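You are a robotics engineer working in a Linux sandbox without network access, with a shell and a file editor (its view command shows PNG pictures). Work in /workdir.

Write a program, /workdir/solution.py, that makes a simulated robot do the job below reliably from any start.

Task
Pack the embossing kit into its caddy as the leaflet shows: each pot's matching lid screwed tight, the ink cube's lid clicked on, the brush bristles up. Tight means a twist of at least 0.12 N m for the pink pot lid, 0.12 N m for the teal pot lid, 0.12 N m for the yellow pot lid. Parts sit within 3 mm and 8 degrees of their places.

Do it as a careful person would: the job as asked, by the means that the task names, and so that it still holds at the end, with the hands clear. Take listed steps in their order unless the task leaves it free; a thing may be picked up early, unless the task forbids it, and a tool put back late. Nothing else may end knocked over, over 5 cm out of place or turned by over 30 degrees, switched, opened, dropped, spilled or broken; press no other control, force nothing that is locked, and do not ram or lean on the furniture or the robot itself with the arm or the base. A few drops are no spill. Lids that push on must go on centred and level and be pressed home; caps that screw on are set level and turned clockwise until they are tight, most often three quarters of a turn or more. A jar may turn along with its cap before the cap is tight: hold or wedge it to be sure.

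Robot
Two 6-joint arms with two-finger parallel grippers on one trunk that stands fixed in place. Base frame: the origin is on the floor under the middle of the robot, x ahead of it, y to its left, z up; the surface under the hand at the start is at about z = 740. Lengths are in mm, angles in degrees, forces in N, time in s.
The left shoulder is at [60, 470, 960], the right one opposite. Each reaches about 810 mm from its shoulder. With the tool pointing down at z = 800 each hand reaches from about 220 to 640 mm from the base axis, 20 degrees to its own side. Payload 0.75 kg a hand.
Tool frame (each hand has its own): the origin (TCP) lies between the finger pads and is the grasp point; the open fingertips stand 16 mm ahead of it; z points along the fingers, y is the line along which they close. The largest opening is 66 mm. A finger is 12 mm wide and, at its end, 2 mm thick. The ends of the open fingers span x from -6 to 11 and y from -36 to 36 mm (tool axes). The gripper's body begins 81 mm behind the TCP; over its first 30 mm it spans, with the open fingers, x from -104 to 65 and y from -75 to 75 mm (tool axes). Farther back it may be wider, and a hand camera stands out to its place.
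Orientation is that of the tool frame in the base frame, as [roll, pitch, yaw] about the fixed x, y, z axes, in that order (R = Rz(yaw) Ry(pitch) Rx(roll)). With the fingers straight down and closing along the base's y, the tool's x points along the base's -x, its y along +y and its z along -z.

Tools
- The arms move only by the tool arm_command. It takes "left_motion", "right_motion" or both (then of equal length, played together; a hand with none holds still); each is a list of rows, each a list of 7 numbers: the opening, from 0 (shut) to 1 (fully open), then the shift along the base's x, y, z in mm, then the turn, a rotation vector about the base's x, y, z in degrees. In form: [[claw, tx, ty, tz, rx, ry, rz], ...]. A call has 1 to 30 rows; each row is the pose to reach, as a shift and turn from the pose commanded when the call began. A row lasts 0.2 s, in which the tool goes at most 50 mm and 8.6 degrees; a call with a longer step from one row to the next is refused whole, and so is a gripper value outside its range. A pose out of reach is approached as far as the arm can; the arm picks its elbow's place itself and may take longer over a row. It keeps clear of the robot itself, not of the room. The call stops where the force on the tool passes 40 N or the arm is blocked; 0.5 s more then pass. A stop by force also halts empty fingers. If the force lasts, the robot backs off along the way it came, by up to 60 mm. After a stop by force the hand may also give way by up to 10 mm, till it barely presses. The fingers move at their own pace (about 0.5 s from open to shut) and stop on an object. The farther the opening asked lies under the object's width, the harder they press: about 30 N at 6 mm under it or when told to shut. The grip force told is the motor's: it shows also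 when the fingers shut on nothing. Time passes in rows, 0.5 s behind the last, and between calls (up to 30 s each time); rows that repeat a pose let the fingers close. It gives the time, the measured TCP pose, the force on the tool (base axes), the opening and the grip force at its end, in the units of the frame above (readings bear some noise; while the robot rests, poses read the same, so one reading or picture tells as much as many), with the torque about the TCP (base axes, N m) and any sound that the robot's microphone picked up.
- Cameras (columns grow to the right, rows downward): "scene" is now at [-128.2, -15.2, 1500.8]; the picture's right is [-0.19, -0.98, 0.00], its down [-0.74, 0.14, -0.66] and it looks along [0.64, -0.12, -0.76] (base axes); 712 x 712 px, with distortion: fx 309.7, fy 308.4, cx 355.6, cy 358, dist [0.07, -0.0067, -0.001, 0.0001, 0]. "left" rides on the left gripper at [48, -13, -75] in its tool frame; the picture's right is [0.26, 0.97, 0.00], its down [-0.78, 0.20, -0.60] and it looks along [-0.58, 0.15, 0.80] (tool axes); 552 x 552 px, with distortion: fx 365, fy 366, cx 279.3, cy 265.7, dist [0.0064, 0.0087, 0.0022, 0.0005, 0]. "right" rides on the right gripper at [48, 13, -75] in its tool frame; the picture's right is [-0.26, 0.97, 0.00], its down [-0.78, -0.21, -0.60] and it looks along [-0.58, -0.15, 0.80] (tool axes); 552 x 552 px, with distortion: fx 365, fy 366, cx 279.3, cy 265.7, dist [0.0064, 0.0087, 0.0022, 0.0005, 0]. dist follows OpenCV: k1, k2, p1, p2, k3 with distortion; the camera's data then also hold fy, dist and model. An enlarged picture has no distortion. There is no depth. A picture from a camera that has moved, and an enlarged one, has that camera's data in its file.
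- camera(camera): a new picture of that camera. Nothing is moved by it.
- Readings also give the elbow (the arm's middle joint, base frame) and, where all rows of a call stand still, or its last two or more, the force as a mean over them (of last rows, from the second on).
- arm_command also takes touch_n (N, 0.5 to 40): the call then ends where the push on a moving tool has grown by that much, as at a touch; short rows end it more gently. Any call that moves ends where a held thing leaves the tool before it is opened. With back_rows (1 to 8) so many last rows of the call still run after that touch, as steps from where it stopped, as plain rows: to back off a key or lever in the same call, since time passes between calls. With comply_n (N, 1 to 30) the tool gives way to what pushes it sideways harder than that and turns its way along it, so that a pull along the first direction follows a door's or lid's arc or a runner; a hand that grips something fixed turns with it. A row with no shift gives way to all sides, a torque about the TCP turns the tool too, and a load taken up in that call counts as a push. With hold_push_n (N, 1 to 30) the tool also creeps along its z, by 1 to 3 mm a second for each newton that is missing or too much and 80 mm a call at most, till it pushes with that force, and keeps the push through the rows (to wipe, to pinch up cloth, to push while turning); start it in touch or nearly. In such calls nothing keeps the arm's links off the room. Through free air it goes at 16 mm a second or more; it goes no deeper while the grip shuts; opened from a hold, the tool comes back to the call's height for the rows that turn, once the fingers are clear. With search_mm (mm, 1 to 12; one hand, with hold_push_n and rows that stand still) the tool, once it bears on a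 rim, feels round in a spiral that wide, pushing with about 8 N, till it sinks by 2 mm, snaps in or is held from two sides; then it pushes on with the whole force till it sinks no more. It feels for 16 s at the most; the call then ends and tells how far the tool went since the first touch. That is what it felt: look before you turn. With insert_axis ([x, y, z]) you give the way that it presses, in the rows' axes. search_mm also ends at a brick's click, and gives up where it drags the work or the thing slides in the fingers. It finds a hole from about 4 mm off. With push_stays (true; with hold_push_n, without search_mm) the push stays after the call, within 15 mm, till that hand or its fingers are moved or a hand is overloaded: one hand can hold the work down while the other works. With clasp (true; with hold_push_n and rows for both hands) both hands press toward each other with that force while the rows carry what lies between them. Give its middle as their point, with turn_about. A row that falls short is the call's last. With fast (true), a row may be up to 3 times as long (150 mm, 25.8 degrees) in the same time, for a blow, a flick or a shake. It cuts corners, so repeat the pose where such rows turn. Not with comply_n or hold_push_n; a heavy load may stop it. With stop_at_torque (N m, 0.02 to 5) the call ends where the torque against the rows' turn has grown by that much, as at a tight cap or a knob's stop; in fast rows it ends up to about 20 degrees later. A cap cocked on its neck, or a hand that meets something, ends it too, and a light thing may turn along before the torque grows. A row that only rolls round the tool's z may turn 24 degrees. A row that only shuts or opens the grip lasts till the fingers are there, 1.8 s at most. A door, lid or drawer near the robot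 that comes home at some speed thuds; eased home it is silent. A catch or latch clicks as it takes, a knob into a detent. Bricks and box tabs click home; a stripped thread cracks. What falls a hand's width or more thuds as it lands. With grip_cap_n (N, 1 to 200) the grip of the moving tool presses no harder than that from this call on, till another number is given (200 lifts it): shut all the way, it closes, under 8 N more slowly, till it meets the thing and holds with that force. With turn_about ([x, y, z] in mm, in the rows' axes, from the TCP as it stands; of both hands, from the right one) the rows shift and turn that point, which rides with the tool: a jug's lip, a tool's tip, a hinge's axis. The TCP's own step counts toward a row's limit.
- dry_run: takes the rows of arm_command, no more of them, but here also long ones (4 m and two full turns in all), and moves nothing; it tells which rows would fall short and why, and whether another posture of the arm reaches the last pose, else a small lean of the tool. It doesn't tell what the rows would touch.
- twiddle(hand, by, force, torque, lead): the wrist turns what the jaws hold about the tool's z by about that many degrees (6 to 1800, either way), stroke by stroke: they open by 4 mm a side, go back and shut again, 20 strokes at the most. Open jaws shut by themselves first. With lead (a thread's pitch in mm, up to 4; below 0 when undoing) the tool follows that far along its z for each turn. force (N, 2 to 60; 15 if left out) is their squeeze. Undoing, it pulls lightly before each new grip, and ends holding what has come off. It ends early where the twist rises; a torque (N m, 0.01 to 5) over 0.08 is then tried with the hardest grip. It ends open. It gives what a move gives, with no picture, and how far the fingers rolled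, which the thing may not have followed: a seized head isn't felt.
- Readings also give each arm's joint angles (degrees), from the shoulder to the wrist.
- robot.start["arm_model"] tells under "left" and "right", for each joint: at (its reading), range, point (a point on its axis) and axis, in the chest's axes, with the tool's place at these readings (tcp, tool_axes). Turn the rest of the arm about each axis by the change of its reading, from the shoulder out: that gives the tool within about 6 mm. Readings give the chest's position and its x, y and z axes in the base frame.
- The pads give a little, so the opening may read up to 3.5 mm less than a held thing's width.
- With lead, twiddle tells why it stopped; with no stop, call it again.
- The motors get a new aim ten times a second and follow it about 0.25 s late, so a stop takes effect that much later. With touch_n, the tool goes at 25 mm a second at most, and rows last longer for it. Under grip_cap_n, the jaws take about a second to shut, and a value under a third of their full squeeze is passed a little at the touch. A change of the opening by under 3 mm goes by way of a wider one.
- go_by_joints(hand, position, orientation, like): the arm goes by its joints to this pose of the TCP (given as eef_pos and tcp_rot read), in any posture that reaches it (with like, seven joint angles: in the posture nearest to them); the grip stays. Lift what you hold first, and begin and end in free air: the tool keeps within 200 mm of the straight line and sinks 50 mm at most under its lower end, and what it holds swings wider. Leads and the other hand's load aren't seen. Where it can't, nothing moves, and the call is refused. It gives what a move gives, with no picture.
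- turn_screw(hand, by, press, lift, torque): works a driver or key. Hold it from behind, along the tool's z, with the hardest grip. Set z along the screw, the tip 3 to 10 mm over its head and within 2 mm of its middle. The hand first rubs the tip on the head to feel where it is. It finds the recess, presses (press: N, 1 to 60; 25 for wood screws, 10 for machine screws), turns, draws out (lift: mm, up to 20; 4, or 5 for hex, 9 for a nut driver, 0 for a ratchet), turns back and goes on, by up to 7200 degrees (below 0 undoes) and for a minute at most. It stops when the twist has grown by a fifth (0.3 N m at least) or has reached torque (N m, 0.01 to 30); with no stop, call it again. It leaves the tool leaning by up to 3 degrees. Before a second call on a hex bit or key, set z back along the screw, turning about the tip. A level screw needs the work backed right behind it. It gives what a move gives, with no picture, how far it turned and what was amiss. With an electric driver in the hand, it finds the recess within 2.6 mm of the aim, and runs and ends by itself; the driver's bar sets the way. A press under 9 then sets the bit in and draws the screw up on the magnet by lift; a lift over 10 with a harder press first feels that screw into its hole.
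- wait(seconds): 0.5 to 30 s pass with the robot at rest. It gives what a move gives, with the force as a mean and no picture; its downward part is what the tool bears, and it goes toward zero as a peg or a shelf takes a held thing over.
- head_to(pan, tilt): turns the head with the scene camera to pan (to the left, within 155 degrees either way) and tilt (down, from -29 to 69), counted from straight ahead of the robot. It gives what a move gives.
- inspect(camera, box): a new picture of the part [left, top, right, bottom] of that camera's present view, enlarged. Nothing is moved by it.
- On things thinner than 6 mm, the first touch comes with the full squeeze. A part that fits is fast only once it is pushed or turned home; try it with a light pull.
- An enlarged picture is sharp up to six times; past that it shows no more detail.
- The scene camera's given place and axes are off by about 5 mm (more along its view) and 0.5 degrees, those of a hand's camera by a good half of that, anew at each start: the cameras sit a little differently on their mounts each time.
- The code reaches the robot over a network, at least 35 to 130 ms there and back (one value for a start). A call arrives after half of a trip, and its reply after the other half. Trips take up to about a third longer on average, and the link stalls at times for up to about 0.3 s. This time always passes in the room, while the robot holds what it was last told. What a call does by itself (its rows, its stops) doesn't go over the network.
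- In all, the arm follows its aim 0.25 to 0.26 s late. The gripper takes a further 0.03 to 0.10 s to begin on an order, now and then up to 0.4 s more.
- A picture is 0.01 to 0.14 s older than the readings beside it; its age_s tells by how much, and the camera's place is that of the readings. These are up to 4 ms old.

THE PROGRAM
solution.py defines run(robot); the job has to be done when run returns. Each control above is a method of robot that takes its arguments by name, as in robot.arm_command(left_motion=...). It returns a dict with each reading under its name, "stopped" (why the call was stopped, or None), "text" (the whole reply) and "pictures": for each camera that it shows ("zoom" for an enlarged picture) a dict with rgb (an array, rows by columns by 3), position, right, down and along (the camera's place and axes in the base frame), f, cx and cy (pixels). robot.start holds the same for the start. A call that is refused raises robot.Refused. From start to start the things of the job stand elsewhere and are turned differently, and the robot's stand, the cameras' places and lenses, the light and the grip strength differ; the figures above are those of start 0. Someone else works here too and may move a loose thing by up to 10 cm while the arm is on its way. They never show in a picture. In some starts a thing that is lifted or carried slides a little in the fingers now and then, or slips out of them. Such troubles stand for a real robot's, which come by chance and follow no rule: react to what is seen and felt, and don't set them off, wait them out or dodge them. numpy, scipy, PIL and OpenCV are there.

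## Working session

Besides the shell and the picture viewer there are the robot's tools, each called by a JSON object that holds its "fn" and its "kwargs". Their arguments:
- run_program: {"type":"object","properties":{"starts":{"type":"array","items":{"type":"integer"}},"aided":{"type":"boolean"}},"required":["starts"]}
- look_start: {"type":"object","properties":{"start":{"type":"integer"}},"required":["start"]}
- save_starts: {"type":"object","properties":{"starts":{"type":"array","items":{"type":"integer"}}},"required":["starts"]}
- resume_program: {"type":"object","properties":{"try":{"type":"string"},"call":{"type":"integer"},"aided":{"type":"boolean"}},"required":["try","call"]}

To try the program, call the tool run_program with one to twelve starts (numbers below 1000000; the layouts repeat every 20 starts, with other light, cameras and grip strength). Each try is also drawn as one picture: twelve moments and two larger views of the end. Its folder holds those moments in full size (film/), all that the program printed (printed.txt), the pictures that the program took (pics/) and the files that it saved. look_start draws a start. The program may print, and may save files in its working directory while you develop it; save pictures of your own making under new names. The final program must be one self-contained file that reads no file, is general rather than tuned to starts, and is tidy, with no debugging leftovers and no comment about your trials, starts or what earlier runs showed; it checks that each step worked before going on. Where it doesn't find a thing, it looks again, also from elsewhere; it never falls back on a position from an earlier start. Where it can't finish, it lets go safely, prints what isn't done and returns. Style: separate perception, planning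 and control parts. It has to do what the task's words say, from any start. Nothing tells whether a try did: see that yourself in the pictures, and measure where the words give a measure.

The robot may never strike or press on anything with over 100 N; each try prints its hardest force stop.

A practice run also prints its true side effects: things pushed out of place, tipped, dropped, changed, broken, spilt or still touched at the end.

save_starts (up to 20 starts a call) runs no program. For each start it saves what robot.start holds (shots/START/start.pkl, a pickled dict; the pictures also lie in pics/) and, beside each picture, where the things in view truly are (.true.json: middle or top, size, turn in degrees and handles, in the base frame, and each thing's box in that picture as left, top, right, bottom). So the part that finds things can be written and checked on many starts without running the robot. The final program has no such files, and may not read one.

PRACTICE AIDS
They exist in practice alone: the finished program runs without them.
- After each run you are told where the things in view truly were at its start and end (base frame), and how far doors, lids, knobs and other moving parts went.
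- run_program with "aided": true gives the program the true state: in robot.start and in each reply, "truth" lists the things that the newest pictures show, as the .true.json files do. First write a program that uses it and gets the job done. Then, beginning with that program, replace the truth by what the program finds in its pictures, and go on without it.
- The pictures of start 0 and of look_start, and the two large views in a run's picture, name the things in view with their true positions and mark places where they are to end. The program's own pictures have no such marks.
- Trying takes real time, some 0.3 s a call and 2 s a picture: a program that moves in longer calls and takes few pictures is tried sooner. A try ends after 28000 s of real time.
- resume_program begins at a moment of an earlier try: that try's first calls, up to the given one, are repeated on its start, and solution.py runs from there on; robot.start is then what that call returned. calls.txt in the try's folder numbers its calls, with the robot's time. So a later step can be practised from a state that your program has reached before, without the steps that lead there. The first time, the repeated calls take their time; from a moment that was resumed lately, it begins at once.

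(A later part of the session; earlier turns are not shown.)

```bash
cd /workdir && cat src/e_eyes.py
```

```text
# ---------------------------------------------------------------- perception: the table and what is on it

class World:
    """What is believed to be where."""

    def __init__(self):
        self.platform = Thing("robot's platform", [Solid((430, 1250), 0, 95)])
        self.platform.frame = pose([-35, 0, TABLE + 47.5])
        self.board = Thing("board", [Solid((300, 720), 8.9, 9, SLATE)], [Solid((300, 720), 0, 9)])
        self.leaflet, self.caddy = Leaflet(), Caddy()
        basket = [Solid((180, 140), 50, 75, TEAL, weight=0), Solid((292, 224), 0, 50, WHITE)]
        self.basket = Thing("basket", basket, [Solid((300, 230), 0, 50), Solid(140, 50, 115)])
        self.stand = Thing("brush stand", [Solid((48, 48), 0, 22, RED), Solid(8, 22, 50, weight=0)])
        self.pots = [make_pot(name, colour) for name, colour in POWDERS.items()]
        self.lids = [make_lid(name, pot) for name, pot in zip(POWDERS, self.pots)]
        self.cube, self.brush = make_cube(), make_brush()
        self.cube_lid = make_cube_lid(self.cube)
        self.parts = [*self.pots, *self.lids, self.cube, self.cube_lid, self.brush]
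        self.things = [self.platform, self.board, self.leaflet, self.basket, self.caddy, self.stand, *self.parts]

    def besides(self, *things):
        return [thing for thing in self.things if thing not in things and thing.frame is not None]

    def distance(self, points, *ignored, table=True):
        """From each point to the table or the nearest thing on it, up to a hand's width."""
        flat = np.reshape(points, (-1, 3))
        nearest = np.minimum(flat[:, 2] - TABLE * table, 110)
        for thing in self.besides(*ignored):
            near = np.sum((flat - thing.frame[:3, 3]) ** 2, 1) < (thing.radius + nearest) ** 2
            if near.any():
                nearest[near] = np.minimum(nearest[near], thing.distance(flat[near]))
        return nearest.reshape(np.shape(points)[:-1])

    def ground(self, points, thing):
        """The height at which a thing would rest under each point."""
        height = np.full(np.shape(points)[:-1], TABLE)
        bases = [self.board, self.caddy] if thing in self.parts else [self.board] * (thing in (self.caddy, self.stand))
        for base in bases:
            over = np.all(np.abs(apply(inverse(base.frame), points))[..., :2] < base.hull[0].half[:2], -1)
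            height[over] = base.frame[2, 3] + base.height / 2
        if thing in self.parts and over.any():
            local = apply(inverse(self.caddy.frame), points) * [1, 1, 0]
            for hole in self.caddy.throats:
                height[hole.distance(local) < (-1 if thing.under else 2)] = self.caddy.frame[2, 3] + Caddy.FLOOR
        return height

    def move(self, thing, frame):
        """Give a thing a new pose; the caddy takes along what sits in it."""
        if thing is self.caddy:
            for part in [*filter(self.sits, self.parts)]:
                part.frame = frame @ inverse(thing.frame) @ part.frame
        thing.frame = frame

    def place_of(self, part):
        return self.caddy.frame @ pose(part.place)

    def sockets(self, thing):
        """The poses in which something holds the thing upright."""
        sockets = []
        if thing in self.parts and self.caddy.frame is not None and (not thing.under or self.sits(thing.under)):
            sockets.append(self.place_of(thing))
        if thing is self.brush and self.stand.frame is not None:
            sockets.append(self.stand.frame @ pose(Z * (thing.height / 2 - 6.5)))
        return sockets

    def sits(self, part):
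        """Whether a part is at its place, or a lid ready to be fastened there."""
        if part.frame is None or self.caddy.frame is None:
            return False
        off = inverse(part.nearest_like(self.place_of(part), part.frame)) @ part.frame
        angle = lean(off) if part.round else np.linalg.norm(turn_of(off))
        return np.hypot(*off[:2, 3]) < 3 and angle < 6 and abs(off[2, 3]) < (7 if part.under else 3)

    def covered(self, thing):
        """Whether a thing sits at its place and its lid, which would hide it, is not seen elsewhere."""
        return any(lid.frame is None or np.linalg.norm((lid.frame - self.place_of(lid))[:3, 3]) < 20
                   for lid in self.parts if lid.under is thing and self.sits(thing))

    def taken(self, frame, thing):
        """Whether a thing in this pose would lie inside another part."""
        return any(other in self.parts and other.distance(frame[:3, 3]) < -7 for other in self.besides(thing))

    def settle(self, thing, fit):
        """Correct a fit by the knowledge that the thing stands in a socket or rests on the ground."""
        for socket in self.sockets(thing):
            play = spread_of([1, 1, 3 if thing.under else 1], [2, 2, 50 if thing.round else 2])
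            socket = thing.nearest_like(socket, fit.frame)
            miss = step_between(fit.frame, socket)
            if miss @ np.linalg.solve(fit.spread + play, miss) < 20:
                fit.frame, fit.credit = fuse(fit.frame, fit.spread, socket, play), 0.22
                return fit
        sizes, axes = np.linalg.eigh(fit.spread[:3, :3])
        level = levelled(fit.frame, thing.round)
        flat = np.linalg.norm(step_between(fit.frame, level)) < np.clip(180 / thing.radius, 1.5, 6)
        frame = level if flat else fit.frame
        steps = np.arange(-90, 90, 0.25)
        points = apply(frame, thing.cage[::3]) + steps[:, None, None] * axes[:, 2]
        gaps = np.min(points[..., 2] - self.ground(points, thing), 1)
        costs = np.where((gaps > 4) & (thing is not self.caddy), 16, gaps ** 2) + steps ** 2 / sizes[2]
        best = np.argmin(costs)
        if gaps[best] < 4:
            rest = nudged(frame, steps[best] * axes[:, 2] - gaps[best] * Z)
            fit.frame = fuse(fit.frame, fit.spread, rest, LYING_FLAT if flat else spread_of([50, 50, 2], 50))
        fit.doubt = costs[best] / 150
        fit.credit = 0.12 * self.bears(thing, fit.frame) + 0.06 * fit.frame[2, 2] + 0.04 * flat
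        return fit

    def bears(self, thing, frame):
        """Whether a thing in this pose is propped up on all sides."""
        points = apply(frame, thing.cage)
        props = points[self.distance(points, thing) < 2.5] - frame[:3, 3]
        return len(props) > 0 and (props[:, :2] @ COMPASS.T).max(0).min() > 3


LYING_FLAT = spread_of([50, 50, 0.5], [0.2, 0.2, 50])
UPRIGHT = spread_of([50, 50, 0.1], [0.05, 0.05, 20])
STRAY = 170         # how far from the board parts are sought


def levelled(frame, rolls=False):
    """The frame turned to lie flat on its lowest face, or on its side if it rolls."""
    upmost = max([*frame[:3, :3].T, *-frame[:3, :3].T], key=lambda axis: axis[2])
    if rolls and abs(frame[2, 2]) < 0.7:
        upmost = unit(Z - frame[2, 2] * frame[:3, 2])
    return nudged(frame, np.r_[0, 0, 0, np.degrees(np.cross(upmost, Z))])


def search(world, view, thing, attitudes, beyond=200):
    """Rough poses of a thing that may be anywhere in a view."""
    cell = min(1.5 * thing.radius, 130)
    spots = grid(np.arange(beyond, 850, cell), np.arange(-750, 550, cell), [TABLE])
    if thing in world.parts:
        spots = spots[world.board.distance(spots) < STRAY]
    spots[:, 2] = world.ground(spots, thing)
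    known = [apply(other.frame, other.cage) for other in world.besides(thing, world.board, world.caddy)]
    return likely_poses(view.without(known), thing, attitudes, spots, cell)


def best_fit(world, view, thing, guesses, leeway, rival=None):
    """The most credible fit near any of some poses, each tried both freely tilted and lying flat."""
    others, fits = world.besides(thing, world.board), [rival or Fit(None)]
    for guess in guesses:
        free = fit_thing(view, thing, guess, others, leeway)
        flat = fit_thing(view, thing, levelled(guess, thing.round), others, leeway, spread_of(12, [1, 1, 12]),
                         [levelled(free.frame, thing.round)], width=3)
        for fit in (fit for fit in (flat, free) if fit.support and not world.taken(fit.frame, thing)):
            if thing in world.lids:
                fit.frame = by_its_hollow(view, fit.frame)
            fits.append(world.settle(thing, fit))
    return max(fits, key=lambda fit: fit.merit)


def find(world, view, thing):
    """The pose of a thing, where it is expected or else anywhere in the view; None if it isn't seen."""
    fit = best_fit(world, view, thing, [thing.frame] * (thing.frame is not None) + world.sockets(thing), 6)
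    fit.credit += 0.05
    for attitudes, enough in zip((thing.attitudes(), *thing.fallen_attitudes()), (0.92, 0.92, 0.8)):
        if fit.merit < enough:
            fit = best_fit(world, view, thing, search(world, view, thing, attitudes), 3 + thing.radius / 6, fit)
    return fit.frame if fit.quality > FOUND else None


def square_around(view, points, margin=4):
    """The square part of a picture that holds these points."""
    pixels, size = view.pixels(points), len(view.rgb)
    low, high = np.clip([pixels.min(0) - margin, pixels.max(0) + margin], 0, size)
    side = int(np.clip((high - low).max(), size / 6, size))
    left, top = np.clip((low + high - side) / 2, 0, size - side).astype(int).tolist()
    return [left, top, left + side, top + side]


def stitched(tiles):
    """One picture from enlarged parts of the same camera's view."""
    focal = np.mean([tile["f"] for tile in tiles])
    corners = np.array([(np.array([[0], [len(tile["rgb"])]]) - [tile["cx"], tile["cy"]]) * focal / tile["f"]
                        for tile in tiles])
    centre = -corners[:, 0].min(0)
    width, height = (corners[:, 1].max(0) + centre).astype(int).tolist()
    rgb = np.zeros((height, width, 3), np.uint8)
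    for tile, corner in zip(tiles, corners[:, 0]):
        cv2.warpAffine(np.ascontiguousarray(tile["rgb"]), np.c_[np.eye(2) * focal / tile["f"], corner + centre],
                       (width, height), rgb, borderMode=cv2.BORDER_TRANSPARENT)
    return dict(rgb=rgb, f=focal, cx=centre[0], cy=centre[1])


def balance_on_board(view, world):
    """The gains with which a picture shows the board, which covers most of the work area, in its usual colour."""
    board = world.board
    if board.frame is None:
        seen = view.rgb_at(grid(range(300, 600, 10), range(-450, 350, 10), [TABLE]))
    else:
        bare = in_view(view, board.frame, board.skin(Z * 1000), world.besides(board))
        seen = view.rgb_at(apply(board.frame, bare[:, :3]))
    return view.gain * BOARD_RGB / np.median(seen, 0) if len(seen) > 15 else view.gain


class HeadCamera:
    """Finds and follows all things from above, while the arms are out of the way."""

    def __init__(self, robot, world):
        self.robot, self.world = robot, world
        picture = robot.start["pictures"]["scene"]
        self.given = pose_of_camera(picture)
        self.wide, self.gain = View(picture, self.given), np.ones(3)
        self.bearings = itertools.cycle([(-20, 45), (5, 55), (-8, 50)])

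    def turn_aside(self):
        """Turn the head, for another view of the table."""
        pan, tilt = next(self.bearings)
        self.robot.head_to(pan=pan, tilt=tilt)
        picture = self.robot.camera(camera="scene")["pictures"]["scene"]
        correction, self.given = inverse(self.given) @ self.wide.frame, pose_of_camera(picture)
        self.wide = View(picture, self.given @ correction)

    def picture(self, *areas):
        return stitched([self.robot.inspect(camera="scene", box=square_around(self.wide, area))["pictures"]["zoom"]
                         for area in areas])

    def view(self, picture):
        platform = self.world.platform
        return View(picture, self.wide.frame, self.gain).without([apply(platform.frame, platform.cage)])

    def find_large(self, view, thing, beyond=0):
        """Find one of the large things, which the black arms may partly hide, beyond some distance ahead."""
        world, view = self.world, view.without_black()
        fits = [fit_thing(view, thing, guess, world.besides(thing, world.board), 30, UPRIGHT)
                for guess in search(world, view, thing, thing.attitudes(), beyond)]
        best = max(fits, key=lambda fit: fit.support * fit.shown + 0.2 * fit.likeness, default=Fit(None))
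        if best.support > 0.5:
            thing.frame = best.frame

    def look_round(self):
        """Find the large things, in a picture of the whole table."""
        world, picture = self.world, self.picture(grid((300, 850), (-750, 550), (TABLE, 800)))
        for _ in range(2):
            self.gain = balance_on_board(self.view(picture), world)
            self.find_large(self.view(picture), world.board)
        if world.board.frame is None:
            raise Setback("the board is not to be seen")
        self.level(self.look_closely())
        view = self.view(picture)
        for thing in (world.leaflet, world.basket):
            self.find_large(view, thing, beyond=world.board.frame[0, 3] + 150)

    def look_closely(self):
        """A sharp view of the board and the table round it."""
        x, y = self.world.board.frame[:2, 3]
        return self.view(self.picture(*(grid((x - 170, x + 260), (y + at - 175, y + at + 175), [TABLE + 20])
                                        for at in (-350, 350, 0))))

    def level(self, view):
        """Correct the camera's pose so that it sees the board lie flat on the table."""
        board = self.world.board
        guesses = [nudged(board.frame, depth * unit(board.frame[:3, 3] - view.eye)) for depth in (0, -20, 20)]
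        seen = max((fit_thing(view, board, guess, self.world.besides(board), 30, width=24) for guess in guesses),
                   key=lambda fit: fit.support).frame
        camera = nudged(view.frame, step_between(seen, levelled(seen)))
        board.frame = camera @ inverse(view.frame) @ seen
        rise = Z * (TABLE + board.height / 2 - board.frame[2, 3])
        board.frame = nudged(board.frame, rise)
        self.wide.frame = nudged(camera, rise)

    def find_caddy(self, view):
        frame = find(self.world, view.without_black(), self.world.caddy)
        if frame is None:
            raise Setback("the caddy is not to be seen")
        self.world.move(self.world.caddy, frame)

    def survey(self):
        """Bring the poses of the caddy and the parts up to date."""
        world, view = self.world, self.look_closely()
        self.find_caddy(view)
        things = [world.stand, *world.parts[::-1]]
        for _ in range(2):
            for thing in things:
                if not world.covered(thing):
                    thing.frame = find(world, view, thing)
            things = [thing for thing in things if thing.frame is None]
```

```bash
cd /workdir && cat src/g_plan.py src/h_arm.py
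```

```text
# ---------------------------------------------------------------- planning

# Joint ranges that keep clear of the stops, the stretched elbow and the straight wrist.
LOWEST, HIGHEST = np.array([-170, -60, 27, -100, 19, -168]), np.array([170, 68, 150, 100, 120, 168])
DOWNWARD = np.diag([-1.0, 1, -1])
MOST_TILT = 62
SLACK = 13          # how much wider than a part the fingers open
BERTH = 10          # the room that is kept on the way
SAG = 14            # and the further room with a load, which may slide in the fingers
STRIDE = 6          # degrees from one pose of a stroke to the next


class Hold(NamedTuple):
    """A way to hold a part: with which arm, and the tool's pose in the part's frame."""
    part: Part
    reach: "Reach"
    grasp: np.ndarray
    cost: float = 0.0

    @property
    def cage(self):
        return apply(inverse(self.grasp), self.part.cage)


class Stroke(NamedTuple):
    """A way to turn a lid: with which arm, and through which poses relative to the lid's centre."""
    reach: "Reach"
    tools: list
    cost: float


def grasp_at(part, pitch):
    """The tool's pose in a part's frame when it holds the part at a slant."""
    slant = np.radians(pitch)
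    tip = np.array([PADS[0] + 3 * np.clip(2 * np.sin(slant), -1, 1), 0, FINGERTIP])
    pinch = tip - part.bite * np.array([np.sin(slant), 0, max(abs(np.cos(slant)), 0.75)])
    return pose(part.grip, turn(-Y * pitch) @ DOWNWARD) @ pose(-pinch)


def touch_at(lid, pitch, yaw=0):
    """The tool's pose in a lid's frame when both fingertips bear on its top at a slant."""
    tip = np.array([np.interp(pitch, [-1, 0, 1], [-1.6, 0, 8.4]), 0, FINGERTIP])
    return pose(-lid.foot, turn(Z * yaw) @ turn(-Y * pitch) @ DOWNWARD) @ pose(-tip)


def on_lid(lid, tools):
    return [nudged(tool, lid.frame[:3, 3]) for tool in tools]


def way_up(tool):
    """The steepest direction in which the open fingers slide off what is between them."""
    return unit(Z - tool[2, 1] * tool[:3, 1])


def raised(tool, height):
    return nudged(tool, way_up(tool) * height)


class Reach:
    """What one arm can get at, and by which way."""

    def __init__(self, world, model):
        self.world, self.model = world, model
        self.parked = model.joints(pose(model.chain.shoulder + [200, 0, 60], DOWNWARD))

    def balls(self, gap, load=None):
        """Centres and radii of balls that cover the hand, in the tool frame."""
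        balls = [(*corner, 0.8 + length / 15) for length in (0, 10, 22, 35, 50, 70) for side in (1, -1)
                 for corner in finger_corners(gap, side, length)[4:]]
        balls += [(x, y, -101, 30) for x in (-15, 15) for y in (-55, 0, 55)]
        balls += [(52, self.model.mount[1, 3], -82, 24), (-82, 0, -105, 38), (-50, 0, -125, 33),
                  (0, 0, -140, 53), (0, 0, -200, 53)]
        return np.array(balls + ([(*point, 2) for point in load.cage[::6]] if load else []))

    def room(self, tools, balls, *ignored):
        """The free distance round each ball at each pose of the tool."""
        return self.world.distance([apply(tool, balls[:, :3]) for tool in tools], *ignored) - balls[:, 3]

    def strain(self, tool):
        """How awkward a pose of the tool is for the arm; infinite if it can't be taken."""
        tilt = 180 - lean(tool)
        if tilt > MOST_TILT:
            return np.inf
        q = self.model.joints(tool)
        margins = np.minimum(q - LOWEST, HIGHEST - q) / [5, 2, 9, 8, 7, 8]
        if margins.min() < 0:
            return np.inf
        tightness = 1.5 * np.exp(-margins) + 4 * np.exp(-3 * margins)
        return (tilt / 45) ** 2 + tightness.sum() + np.sum((q[[3, 5]] / 250) ** 2)

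    def postures(self, tools, part, give):
        """The cost of each pose at a part, and that pose raised by up to so much until the hand is clear."""
        balls, rises = self.balls(part.width + SLACK), np.arange(0, give + 0.1, 0.75)
        for tool in tools:
            cost = self.strain(tool)
            if cost < np.inf:
                room = self.room([raised(tool, rise) for rise in (*rises, give + 4, 25)], balls, part)
                clear = room[:-2].min(1) > 0
                rise = rises[np.argmax(clear)]
                cost += rise / 6 + np.exp(-room[-2:].min() / 2.5) if clear.any() else np.inf
                tool = raised(tool, rise)
            yield cost, tool

    def posture(self, hold, frame, give, near=None):
        """The cost and the tool's pose of the best way to hold a part in a pose, preferably near another."""
        options = self.postures([frame @ like @ hold.grasp for like in hold.part.likes], hold.part, give)
        if near is not None:
            options = [(cost + np.linalg.norm(step_between(near, tool)[3:]) / 15, tool) for cost, tool in options]
        return min(options, key=lambda option: option[0])

    def joints(self, tool):
        return np.clip(self.model.joints(tool), LOWEST - 3, HIGHEST + 1)

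    def path(self, start, goal, gap, load=None, berth=BERTH):
        """Joint angles that lead up, across and down again, no higher than is needed."""
        ends, balls = [self.model.tool(start), self.model.tool(goal)], self.balls(gap, load)
        for level in min(end[2, 3] for end in ends) + np.arange(0, 330, 12):
            up, down = ([q, *(self.joints(raised(end, rise)) for rise in np.arange(level - end[2, 3], 0.1, -12)[::-1])]
                        for q, end in zip((start, goal), ends))
            across = np.linspace(up[-1], down[-1], int(np.abs((down[-1] - up[-1]) / [1, 1, 2, 3, 3, 6]).max()) + 2)
            if self.room(map(self.model.tool, across), balls).min() > berth:
                return np.array([*up, *across, *down[::-1]])
        raise Setback(f"the {self.model.side} hand has no free way")

    def viewpoint(self, tool, point, aside, gap, load=None):
        """Joint angles at which the hand, turned as in a pose, sees a point past its fingers and its load."""
        ahead, distance = (20, 110) if load else (2, 55)
        for rise, more in grid((0, 25, 50), range(abs(aside), 150 + abs(aside), 10)):
            q = self.joints(pose(point + Z * rise, tool[:3, :3]) @ pose([-ahead, aside, -distance - more]))
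            if self.room([self.model.tool(q)], self.balls(gap, load)).min() > BERTH + 4:
                return q
        raise Setback(f"the {self.model.side} hand has no place to look from")

    def lookouts(self, point, distance):
        """Joint angles from which the camera sees a point, each as unlike those before it as can be."""
        aiming = pose(-Z * distance, turn(-X * 14)) @ inverse(self.model.mount)
        tools = [pose(point, turn(Z * bearing) @ turn(Y * slant) @ DOWNWARD @ turn(Z * roll)) @ aiming
                 for bearing, slant, roll in grid(range(0, 360, 30), (5, 25, 45), range(0, 360, 30))]
        tools = sorted((tool for tool in tools if self.strain(tool) < 2), key=self.strain)
        rooms = self.room(tools, self.balls(OPENING)).min(1) if tools else []
        options = np.array([self.joints(tool) for tool, room in zip(tools, rooms) if room > 45])
        unlike = np.full(len(options), np.inf)
        for _ in options:
            q = options[np.argmax(unlike)]
            unlike = np.minimum(unlike, np.linalg.norm((options - q) * [2, 2, 1, 1, 1, 0.6], axis=1))
            yield q

    def long_strokes(self, lid):
        """For each slant of the hand, its longest clockwise turn on a lid."""
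        for pitch in range(-40, 60, 10):
            tools = [touch_at(lid, pitch, -yaw) for yaw in range(0, 360, STRIDE)]
            costs = np.array([cost for cost, _ in self.postures(on_lid(lid, tools), lid, 0)])
            joints = np.array([self.model.joints(tool) for tool in on_lid(lid, tools)])
            steps = np.roll(joints, -1, 0) - joints
            # The shoulder must not rise in such a stroke: its friction would upset the pressure on the lid.
            smooth = (costs + np.roll(costs, -1) < np.inf) & (np.abs(steps).max(1) < 18) & (steps[:, 1] > -0.2)
            runs = [np.argmin(np.roll(smooth, -first)) for first in range(len(tools))]
            strides = min(max(runs) - 1, 45)
            chosen = (np.argmax(runs) + (max(runs) - strides) // 2 + np.arange(strides + 1)) % len(tools)
            if strides > 2:
                cost = 1.2 * abs(pitch) + 5 * np.median(costs[chosen]) - min(strides * STRIDE, 100)
                yield Stroke(self, [tools[i] for i in chosen], cost)

    def firm_strokes(self, lid):
        """Short turns in which the hand swings upright about the line from the shoulder to the lid.

        That levers the arm up against the friction of its joints, which about doubles the pressure on the lid.
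        """
        x, y, z = unit(lid.frame[:3, 3] - self.model.chain.shoulder)
        bearing, yaws = np.degrees(np.arctan2(y, x)), np.arange(36, -1, -STRIDE)
        along = np.hypot(x, y) * np.cos(np.radians(yaws))
        for slant in range(15, 45, 5):
            sines = np.minimum(np.sin(np.radians(slant) - np.arcsin(z)) / np.hypot(along, z), 1)
            pitches = np.degrees(np.arcsin(sines) + np.arctan2(z, along))
            tools = [touch_at(lid, pitch, bearing + yaw) for yaw, pitch in zip(yaws, pitches)]
            cost = max(cost for cost, _ in self.postures(on_lid(lid, tools), lid, 0))
            stretch = max(62 - self.model.joints(on_lid(lid, tools)[0])[2], 0)
            if cost < np.inf:
                yield Stroke(self, tools, cost + stretch / 10 + abs(slant - 20) / 25)


TAKING, LEAVING = 3, 6      # how far above its best height a part may be gripped, and let go
FISHING = 11                # and gripped if it has fallen into a hole


def all_holds(part, reaches):
    return [Hold(part, reach, grasp_at(part, pitch), min(((pitch - part.pitch) / (25 if part.pitch else 90)) ** 2, 3))
            for reach in reaches for pitch in range(-180, 180, 10)]


def usable(holds, frame, give):
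    """Those holds that also work with the part in this pose, the cheapest first."""
    holds = [hold._replace(cost=hold.cost + hold.reach.posture(hold, frame, give)[0]) for hold in holds]
    return sorted((hold for hold in holds if hold.cost < np.inf), key=lambda hold: hold.cost)


def placing(holds, place):
    """Those holds that put a part in its place, the cheapest first. A lid seen edge-on is hard to aim."""
    return usable([hold._replace(cost=hold.cost + 4 * bool(hold.part.under and hold.grasp[2, 0] < -0.72))
                   for hold in holds], place, LEAVING)


def free_spots(world, part, reaches, count):
    """Bare spots of the board that lie well for some arms."""
    spots = apply(world.board.frame, grid(range(-110, 111, 20), range(-320, 321, 20), [world.board.height / 2]))
    room = world.distance(spots + Z * 10, world.board, part, table=False)
    span = np.array([np.linalg.norm((spots - reach.model.chain.shoulder)[:, :2], axis=1) for reach in reaches])
    merit = np.where(room > part.radius + 12, room - np.abs(span - 480).max(0) / 3, -np.inf)
    for _ in range(count):
        best = spots[np.argmax(merit)]
        if merit.max() > -np.inf:
            yield best
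        merit[np.linalg.norm(spots - best, axis=1) < 50] = -np.inf


def rests_on(spots, part, tip):
    """The poses in which a part lies on some spots, tipped over by an angle."""
    yaws = range(0, 360 if tip == 90 else 1 if part.round else 90, 30)
    return [part.resting(spot, turn(Z * yaw) @ turn(Y * tip)) for spot in spots for yaw in yaws]


def route(world, reaches, part, holds, direct=True):
    """The best of some holds, and where to set the part down on its way; None if it goes straight to its place."""
    if not holds:
        raise Setback(f"no hand can get at the {part.name}")
    place = world.place_of(part)
    moves = [(hold.cost, hold, None) for hold in placing(holds, place)[:1] if direct]
    if moves and moves[0][0] < 4:
        return moves[0][1:]
    every = all_holds(part, reaches)
    onward = placing(every, place)
    spots = [*free_spots(world, part, [holds[0].reach, onward[0].reach], 5)] if onward else []
    upright = world.sockets(part)[1:] if part is world.brush else rests_on(spots, part, 0)
    for rests in (upright, rests_on(spots[:3], part, 90)):
        for rest in rests:
            for arrival in usable(holds, rest, LEAVING)[:1]:
                moves += [(arrival.cost + hold.cost + 2, arrival, rest) for hold in usable(onward, rest, TAKING)[:1]]
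        if moves:
            return min(moves, key=lambda move: move[0])[1:]
        onward += [hold for rest in upright[:2] for hold in usable(every, rest, LEAVING)]
    for rest in rests_on(spots, part, 90) + rests_on(spots, part, 180):
        for arrival in usable(holds, rest, LEAVING):
            return arrival, rest
    raise Setback(f"the {part.name} can't be brought to its place")


# ---------------------------------------------------------------- control: one arm

# Of the joints in N m per radian. Those beyond the shoulder count as stiffer, since its friction spares them load.
STIFFNESS = np.array([43, 265, 300, 120, 100, 20])
WRIST, SHOULDER_AND_WRIST = [3, 4, 5], [1, 3, 4, 5]


class Arm:
    """Moves one arm along joint paths, allowing for the lag of its soft joints."""

    def __init__(self, robot, side):
        self.robot, self.side, self.reply = robot, side, robot.start
        self.model = ArmModel(robot.start, side)
        self.opening = OPENING
        self.command, self.anchored = self.joints, False
        self.settled = np.zeros(6, bool)        # the joints whose command leaves them at rest
        self.clicked = False

    def reading(self, name):
        return np.array(self.reply[f"{self.side}_{name}"])

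    @property
    def joints(self):
        return self.model.chain.solve(pose_read(self.reply, self.side))

    @property
    def tool(self):
        return self.model.tool(self.joints)

    @property
    def gap(self):
        return float(self.reading("finger_gap"))

    def lag(self, q, way):
        """By how much the command leads each joint while that moves the given way, or rests."""
        reach = np.linalg.norm((self.model.chain.links(q)[1][3] - self.model.chain.shoulder)[:2])
        up = np.array([0.1, -0.45, -0.1, 0.08, 0.05, 0.1])
        down = np.array([-0.1, -0.0044 * reach, -0.65, -0.08, -0.05, -0.1])
        return (up + down + np.sign(way) * (up - down)) / 2

    def yielding(self, q, point):
        """By how much the command leads each joint per newton with which a point of the tool presses down."""
        return np.degrees(-np.degrees(self.model.chain.slopes(q, point)[2]) / 1000 / STIFFNESS)

    def anchor(self):
        """Make the commanded pose known again, by commanding the present one outright."""
        self.command = self.joints + self.lag(self.joints, 0)
        goal = self.model.chain.forward(self.command)
        with contextlib.suppress(self.robot.Refused):
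            self.reply = self.robot.go_by_joints(
                hand=self.side, position=goal[:3, 3].tolist(), like=self.reading("joint angles").tolist(),
                orientation=Rotation.from_matrix(goal[:3, :3]).as_euler("xyz", degrees=True).tolist())

    def send(self, steps, **options):
        rows = [[min(self.opening / OPENING, 1.0), *map(float, step)] for step in steps]
        self.reply = self.robot.arm_command(**{f"{self.side}_motion": rows}, **options)
        self.clicked |= bool(re.search("heard.*(snap|click)", self.reply["text"]))
        if self.reply["stopped"] or "out of reach" in self.reply["text"]:
            raise Setback(self.reply["stopped"] or f"the {self.side} arm fell short")

    def play(self, commands, rest=1, **options):
        """Command these joint angles one after the other."""
        if not self.anchored:
            self.anchor()
        aims = [self.model.chain.forward(self.command)]
        for command in commands:
            step = step_between(aims[-1], self.model.chain.forward(command))
            count = int(max(np.linalg.norm(step[:3]) / 48, np.linalg.norm(step[3:]) / 8.3)) + 1
            aims += [nudged(aims[-1], step * (i + 1) / count) for i in range(count)]
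        aims += aims[-1:] * rest
        self.anchored = self.settled[:] = False
        for first in range(0, len(aims) - 1, 30):
            self.send([step_between(aims[first], aim) for aim in aims[first + 1:first + 31]], **options)
        self.command, self.anchored = [self.command, *commands][-1], True

    def follow(self, path, rest=1):
        """Move along joint angles."""
        start = last = self.joints
        resting = np.abs(path - start).max(0) < 0.01
        kept = (self.settled | ~resting) & self.anchored
        lag, commands = np.where(kept, self.command - start, self.lag(start, 0)), []
        for q in path:
            way = q - last
            moving, wanted = np.abs(way) > 0.05, self.lag(q, way)
            lag = np.where(moving & ((np.abs(q - start) > 1.5) | ((wanted - lag) * way > 0)), wanted, lag)
            last = np.where(moving, q, last)
            commands.append(q + lag)
        self.play(commands, rest)
        self.settled = resting

    def travel(self, path):
        """Move along joint angles at an even pace, easing in and out, and come to rest."""
        tools = [self.model.tool(q) for q in path]
        steps = np.array([step_between(a, b) for a, b in zip(tools, tools[1:])])
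        rows = np.maximum(np.linalg.norm(steps[:, :3], axis=1) / 22, np.linalg.norm(steps[:, 3:], axis=1) / 5)
        rows = np.r_[0, np.cumsum(rows + 1e-6)]
        marks = rows[-1] * np.sin(np.linspace(0, np.pi / 2, int(rows[-1]) + 5)[1:]) ** 2
        self.follow(np.array([np.interp(marks, rows, angles) for angles in path.T]).T, rest=2)
        if np.abs(self.joints - path[-1]).max() > 15 or np.linalg.norm(step_between(self.tool, tools[-1])) > 25:
            self.anchored = False
            raise Setback(f"the {self.side} arm has not arrived")

    def glide(self, point, shift, pace, joints=SHOULDER_AND_WRIST, facing=None):
        """Shift a point of the tool a short way, leaving the joints that stick most at rest."""
        start = self.joints
        goal = self.model.joints_for_shift(start, point, shift, joints, facing)
        self.follow(np.linspace(start, goal, int(np.linalg.norm(shift) / pace) + 2)[1:])

    def miss(self, goal, point):
        """How far a point of the tool is beside the line through its goal, and how far above that goal."""
        miss = apply(self.tool, point) - apply(goal, point)
        height = miss @ way_up(goal)
        return miss - height * way_up(goal), height

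    def home_in(self, goal, point, tolerance):
        """Bring a point of the tool onto the line through its goal, with the wrist alone."""
        way, swing = way_up(goal), goal[:3, 2]
        for tolerance in np.geomspace(tolerance, 2, 8):
            aside = self.miss(goal, point)[0]
            if np.linalg.norm(aside) < tolerance:
                return
            self.glide(point, way * (aside @ swing) / (way @ swing) - aside, 10, WRIST, goal)
        raise Setback(f"the {self.side} hand does not get to its place")

    def lower(self, goal, point, height=0.0):
        """Let a point of the tool gently down to some height above its goal; tells at which height it ends."""
        softness = -self.model.chain.slopes(self.joints, point)[2] @ self.yielding(self.joints, point)
        (aside, now), stalls = self.miss(goal, point), 0
        while now > height + 0.7 and stalls < 2:
            step, before = min(np.clip(3.5 * softness, 2.5, 5), now - height), now
            self.glide(point, -aside - step * way_up(goal), 4, facing=goal)
            aside, now = self.miss(goal, point)
            stalls = stalls + 1 if before - now < 0.2 * step + 0.2 else 0
        return now

    def grip(self, opening):
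        self.opening = opening
        self.play([], rest=4)

    def press(self, point, force, path=None, **options):
        """Press down with a point of the tool by leading the soft joints, where they are or along a path."""
        path = [self.joints] if path is None else path
        commands = [q + self.lag(q, path[-1] - path[0] + 4) + force * self.yielding(q, point) for q in path]
        rows = int(np.abs(commands[0] - self.command).max() / 0.8)
        self.play([*np.linspace(self.command, commands[0], 2 + rows)[1:-1], *commands], rest=2, **options)

    def twist(self, point, force, path, **options):
        """Press along a path and ease off again; tells whether a torque has stopped the turn."""
        self.press(point, force, path[:1])
        try:
            self.press(point, force, path, **options)
        except Setback as stop:
            if "torque" not in str(stop):
                raise
        stopped = not self.anchored
        self.press(point, 0, [min(path, key=lambda q: np.linalg.norm(q - self.joints))])
        return stopped

    def relax(self):
        """Stop pressing, and stay."""
        self.follow([self.joints])

    def rub(self, goal, point, radius):
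        """Lead a point of the tool round its goal while pressing lightly, so that a load finds its way in."""
        start, aside = self.joints, self.miss(goal, point)[0]
        shifts = [np.r_[radius * bearing, 0] - aside for bearing in (np.zeros(2), *COMPASS, np.zeros(2))]
        self.press(point, 3, [self.model.joints_for_shift(start, point, shift, WRIST, goal) for shift in shifts])
```

```bash
cd /workdir && cat src/i_job.py
```

```text
# ---------------------------------------------------------------- control: what a hand does

LIFT = 24
TIGHT = 0.125       # N m
THREAD = 450        # degrees that run a lid down its thread
LIGHTLY, FIRMLY = 11, 22        # N on a lid, to run it down and at the least to tighten it
TIPS_APART = 32     # the opening with which both fingertips bear on a lid


def is_run_down(lid):
    """Whether a screw lid has been turned along its whole thread, and seen to sink accordingly."""
    return lid.turned >= THREAD and lid.heights[0] - lid.heights[-1] > (2.6 if lid.turned < THREAD + 120 else 1.3)


class Hand:
    """Takes, sets down and fastens parts, guided by its own camera."""

    def __init__(self, robot, world, side):
        self.world, self.arm = world, Arm(robot, side)
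        self.camera, self.reach = HandCamera(robot, world, self.arm.model), Reach(world, self.arm.model)
        self.load = self.origin = None      # what it holds, and the tool's pose in which it took that
        self.misses = 0                     # how often in a row a load has not gone in
        self.calibrated = False
        self.firmly = FIRMLY + 4

    def go(self, joints):
        arm, berth = self.arm, BERTH + SAG * bool(self.load) if self.calibrated else 35
        if not arm.anchored:
            arm.anchor()
        arm.travel(self.reach.path(arm.joints, joints, max(arm.gap, arm.opening), self.load, berth))

    def park(self):
        self.arm.opening = OPENING
        if np.abs(self.arm.joints - self.reach.parked).max() > 8:
            self.go(self.reach.parked)

    def look(self):
        """Take a picture, and see in it how the load lies in the fingers by now."""
        self.camera.look(self.arm.gap)
        if self.load:
            self.check_grip(self.load.part)
            self.load = self.load._replace(grasp=self.camera.grasp_on(self.load), cost=0.0)

    def grips(self, part):
        return -5 < self.arm.gap - part.width < 2.5

    def check_grip(self, part):
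        if not self.grips(part):
            raise Setback(f"the {part.name} is not between the fingers")

    def calibrate(self):
        """Look at the caddy in several postures, to learn how the readings differ from the truth."""
        self.camera.sightings, seen = [], 0
        self.camera.refit()
        for joints in itertools.islice(self.reach.lookouts(self.world.caddy.frame[:3, 3], 280), 12):
            self.go(joints)
            self.look()
            seen += self.camera.calibrate()
            if seen == 6:
                break
        if seen - self.camera.drop_outliers() < 4:
            raise Setback(f"the {self.arm.side} hand's views of the caddy don't agree")

    def inspect(self, thing, tool, point):
        """Measure a thing from nearby, with the hand turned as it will be there; after a failure, from elsewhere."""
        self.go(self.reach.viewpoint(tool, point, (0, 45, -45, 90, -90)[thing.blanks % 5], self.arm.gap, self.load))
        self.look()
        thing.blanks += 1
        self.camera.measure(thing, self.load, 8 * thing.blanks)
        thing.blanks = 0

    def posture(self, hold, frame, give, near=None):
        cost, tool = self.reach.posture(hold, frame, give * 1.3, near)
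        if cost == np.inf:
            raise Setback(f"the hand has no room at the {hold.part.name}")
        return tool

    def come_down(self, goal, spot, opening):
        """Bring the fingers down to a pose, minding a spot between them; tells that spot in the tool frame."""
        arm, point = self.arm, apply(inverse(goal), spot)
        arm.opening = opening
        self.go(self.reach.joints(raised(goal, 14)))
        arm.home_in(goal, point, 0.8)
        if arm.lower(goal, point) > 4:
            raise Setback("the fingers meet something on their way down")
        return point

    def let_go(self, part):
        self.load = None
        self.arm.relax()
        if self.arm.opening == 0:
            self.arm.grip(part.width + SLACK)
        self.arm.glide(PADS, way_up(self.arm.tool) * 20, 6)
        if part is self.world.cube_lid:
            part.fastened = self.arm.clicked

    def aim(self, hold, give):
        """The tool's pose to take a part in, after a close look; None if that look calls for a new plan."""
        part, expected = hold.part, hold.part.frame
        goal = self.posture(hold, part.frame, give)
        self.inspect(part, goal, apply(part.frame, part.grip))
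        if self.world.sits(part):
            raise Setback(f"the {part.name} is in its place after all")
        cost, goal = self.reach.posture(hold, part.frame, give * 1.3, goal)
        return goal if cost < np.inf and lean(inverse(expected) @ part.frame) < 15 else None

    def pick(self, hold, goal):
        part, arm = hold.part, self.arm
        self.come_down(goal, apply(part.frame, part.grip), part.width + SLACK)
        arm.grip(0)
        self.check_grip(part)
        self.load = hold._replace(grasp=inverse(squared_up(inverse(arm.tool) @ part.frame, part)))
        self.origin = arm.tool
        part.frame, part.turned, part.heights = None, 0, []
        arm.glide(PADS, Z * LIFT, 5)
        self.look()

    def hover(self, rest, goal, height):
        """Hold the load above a pose, however it has slid in the fingers; tells the tool's pose down there."""
        for _ in range(4):
            grasp = self.load.grasp
            goal = self.posture(self.load, rest, LEAVING, goal)
            self.go(self.reach.joints(raised(goal, height)))
            self.look()
            if np.linalg.norm(step_between(grasp, self.load.grasp)) < 3:
                return goal @ inverse(grasp) @ self.load.grasp
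        raise Setback(f"the {self.load.part.name} keeps sliding in the fingers")

    def insert(self, goal):
        """Lower the load into a pose and seat a lid there; tells whether it went in."""
        arm, part = self.arm, self.load.part
        foot, depth = apply(inverse(self.load.grasp), part.foot), min(part.entry - 3, 5)
        arm.lower(goal, foot, part.entry + 5)
        arm.home_in(goal, foot, 0.4)
        arm.clicked = False
        if arm.lower(goal, foot) > depth and not arm.clicked:
            arm.rub(goal, foot, 2)
            if arm.lower(goal, foot) > depth and not arm.clicked:
                return False
        if part.under:
            with contextlib.suppress(Setback):
                arm.press(foot, 4)
        return True

    def put(self, rest=None):
        """Set the load down in a pose, or else in its place, which is measured first."""
        world, part = self.world, self.load.part
        goal = self.posture(self.load, world.place_of(part) if rest is None else rest, LEAVING)
        if rest is None:
            self.inspect(part.under or world.caddy, goal, apply(world.place_of(part), part.foot + Z * part.entry))
            rest = part.under.frame @ pose(part.place - part.under.place) if part.under else world.place_of(part)
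        goal = self.hover(rest, goal, part.entry + 10)
        # After a miss the aim varies along the line of sight, where the camera judges least well.
        if not self.insert(nudged(goal, np.cross(goal[:3, 1], Z) * (0, -1.5, 1.5)[self.misses % 3])):
            self.misses += 1
            raise Setback(f"the {part.name} does not go in")
        part.frame, self.misses = rest, 0
        self.let_go(part)

    def go_back(self):
        self.go(self.reach.joints(raised(self.origin, LIFT)))

    def put_back(self):
        """Set a load down where it was taken from."""
        if self.load:
            self.go_back()
            with contextlib.suppress(Setback):
                self.arm.home_in(self.origin, PADS, 0.4)
            self.arm.lower(self.origin, PADS)
            self.let_go(self.load.part)

    def click_on(self, hold):
        """Press the ink cube's lid home with the fingertips."""
        lid, arm = hold.part, self.arm
        goal = self.posture(hold, lid.frame, 0)
        self.inspect(lid, goal, lid.frame[:3, 3])
        arm.clicked = False
        goal = self.posture(hold, lid.frame, 0, goal)
        tips = self.come_down(goal, apply(lid.frame, -lid.foot), TIPS_APART)
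        arm.press(tips, 14)
        if not arm.clicked:
            arm.rub(goal, tips, 2)
            arm.press(tips, 20)
        self.let_go(lid)
        if not lid.fastened:
            raise Setback(f"the {lid.name} has not clicked")

    def lid_height(self, lid, stroke):
        self.arm.opening = OPENING
        self.inspect(lid, stroke.tools[0], lid.frame[:3, 3])
        return lid.frame[2, 3]

    def turn_lid(self, lid, tools, force, **options):
        """Turn a screw lid with the fingertips pressed on its top; tells whether a torque has stopped it."""
        tools = on_lid(lid, tools)
        tips = self.come_down(tools[0], lid.frame[:3, 3] - lid.foot, TIPS_APART)
        path = np.array([self.reach.joints(tool) for tool in tools])
        stopped = self.arm.twist(tips, force, path - path[0] + self.arm.joints, **options)
        self.let_go(lid)
        return stopped

    def run_down(self, lid, stroke):
        """Turn a screw lid lightly to the end of its thread."""
        limit = max(lid.turned, THREAD) + 180
        while lid.turned < limit:
            lid.heights.append(self.lid_height(lid, stroke))
            if is_run_down(lid):
                return
            tools = stroke.tools[:(THREAD - lid.turned if lid.turned < THREAD else 60) // STRIDE + 1]
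            self.turn_lid(lid, tools, LIGHTLY)
            lid.turned += STRIDE * (len(tools) - 1)
        raise Setback(f"the {lid.name} does not run down its thread")

    def turn_firmly(self, lid, stroke, **options):
        try:
            return self.turn_lid(lid, stroke.tools, self.firmly, **options)
        except Setback as stop:
            self.firmly = max(self.firmly - 2 * ("force" in str(stop)), FIRMLY)
            raise

    def tighten(self, lid, stroke):
        """Screw a lid tight. The pressure on it wedges the pot against the floor of its well.

        Pot and fingers then slip only beyond the twist that is asked for. Where the joints' friction hides
        that twist, three full strokes in which the lid sinks no further therefore stand for it.
        """
        heights = []
        for options in ({}, *[{"stop_at_torque": TIGHT}] * 8):
            heights.append(self.lid_height(lid, stroke))
            if len(heights) > 3 and heights[-4] - heights[-1] < 0.45 or self.turn_firmly(lid, stroke, **options):
                lid.fastened = True
                return
        raise Setback(f"the {lid.name} does not get tight")

    def recover(self):
        """Get clear of whatever the hand is at, keeping a load that is still well held."""
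        arm = self.arm
        if self.load and not self.grips(self.load.part):
            self.load = None
        if self.reach.room([arm.tool], self.reach.balls(arm.gap, self.load)).min() < BERTH:
            arm.relax()
            if not self.load and arm.opening == 0:
                arm.grip(min(arm.gap + SLACK, OPENING))
            arm.glide(PADS, way_up(arm.tool) * 25, 6)


# ---------------------------------------------------------------- control: the job

class Job:
    """Packs part after part, in the leaflet's order, with a new look at the table before each step."""

    MOST_STEPS = 12     # for one part

    def __init__(self, robot):
        self.robot, self.world = robot, World()
        self.head = HeadCamera(robot, self.world)
        self.hands = [Hand(robot, self.world, side) for side in ("left", "right")]
        self.hand_of = {hand.reach: hand for hand in self.hands}
        self.steps = Counter()

    def undone(self):
        return [part for part in self.world.parts if not self.world.sits(part) or part.under and not part.fastened]

    def next_part(self):
        undone = self.undone()
        return next((part for part in undone
                     if self.steps[part] < self.MOST_STEPS and part.under not in undone and not part.fastened), None)

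    def take_stock(self):
        for hand in self.hands:
            hand.park()
        try:
            if self.world.caddy.frame is None:
                self.head.look_round()
            self.head.survey()
        except Setback:
            self.head.turn_aside()
            raise

    def calibrate(self, hand):
        before = self.world.caddy.frame
        hand.calibrate()
        self.take_stock()
        if np.linalg.norm(step_between(before, self.world.caddy.frame)) > 2:
            raise Setback(f"the caddy has moved while the {hand.arm.side} hand looked at it")
        hand.calibrated = True

    def hunt(self, part):
        """Look for a part with the hands' cameras: where it seems to be, and then all round the board."""
        looks = [(self.world.board.frame[:3, 3] + shift, 330)
                 for shift in grid((0, 170, -170), (0, 250, -250, 450, -450), [0])]
        looks.insert(0, ((self.world.caddy if part.frame is None else part).frame[:3, 3], 220))
        for point, distance in looks:
            hand, other = self.hands[::1 if point[1] > 0 else -1]
            for joints in [*itertools.islice(hand.reach.lookouts(point, distance), 1 + part.blanks // 4)][-1:]:
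                other.park()
                hand.go(joints)
                hand.look()
                part.frame = find(self.world, hand.camera.clear_view(), part)
                if part.frame is not None:
                    return hand.park()
        self.steps[part] += self.MOST_STEPS // 3
        raise Setback(f"the {part.name} is nowhere to be seen")

    def carry(self, part):
        """Bring a part to its place, or to a spot from where the next move can."""
        every = all_holds(part, self.hand_of)
        for _ in range(3):
            easy = usable(every, part.frame, TAKING)
            hold, rest = route(self.world, self.hand_of, part, easy or usable(every, part.frame, FISHING))
            hand, other = sorted(self.hands, key=lambda hand: hand.reach is not hold.reach)
            other.park()
            goal = hand.aim(hold, TAKING if easy else FISHING)
            if goal is not None:
                hand.pick(hold, goal)
                return hand.put(rest)
        raise Setback(f"the {part.name} does not lie as it seemed")

    def carry_on(self, hand):
        """Try again to set down a load; after two tries it is put aside, to be gripped afresh."""
        self.steps[hand] += 1
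        if self.steps[hand] > 4:
            return hand.put_back()
        hand.go_back()
        with contextlib.suppress(Setback):      # the arm may hide the caddy
            self.head.find_caddy(self.head.look_closely())
        hand.look()
        hand.put(route(self.world, self.hand_of, hand.load.part, [hand.load], self.steps[hand] <= 2)[1])

    def fasten(self, lid):
        if lid.round:
            plan, act = (Reach.firm_strokes, Hand.tighten) if is_run_down(lid) else (Reach.long_strokes, Hand.run_down)
            strokes = [stroke for reach in self.hand_of for stroke in plan(reach, lid)]
            for stroke in sorted(strokes, key=lambda stroke: stroke.cost):
                return act(self.hand_of[stroke.reach], lid, stroke)
        else:
            holds = [Hold(lid, reach, touch_at(lid, pitch)) for reach in self.hand_of for pitch in range(-50, 60, 10)]
            for hold in usable(holds, lid.frame, 0):
                return self.hand_of[hold.reach].click_on(hold)
        raise Setback(f"no hand can fasten the {lid.name}")

    def step(self):
        """Do the next thing there is to do; tells whether there was one."""
        for hand in self.hands:
            hand.recover()
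            if hand.load:
                self.carry_on(hand)
                return True
            self.steps[hand] = 0
        self.take_stock()
        for hand in self.hands:
            if not hand.calibrated:
                self.calibrate(hand)
        part = self.next_part()
        if part:
            self.steps[part] += 1
            if part.frame is None or part.blanks in (2, 4, 6, 8) and not self.world.sits(part):
                self.hunt(part)
            if not self.world.sits(part):
                self.carry(part)
            elif part.under:
                self.fasten(part)
        return part is not None

    def attempt(self, action):
        """What an action tells; True after a setback."""
        try:
            return action()
        except (Setback, self.robot.Refused, np.linalg.LinAlgError, cv2.error) as setback:
            print(f"Setback: {setback}")
            return True

    def run(self):
        for _ in range(self.MOST_STEPS * len(self.world.parts)):
            if not self.attempt(self.step):
                break
        for hand in self.hands:
            for action in (hand.recover, hand.put_back, hand.park):
                self.attempt(action)
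        undone = ", ".join(part.name for part in self.undone())
        print(f"Not done: {undone}." if undone else "The kit is packed.")


def run(robot):
    Job(robot).run()
```

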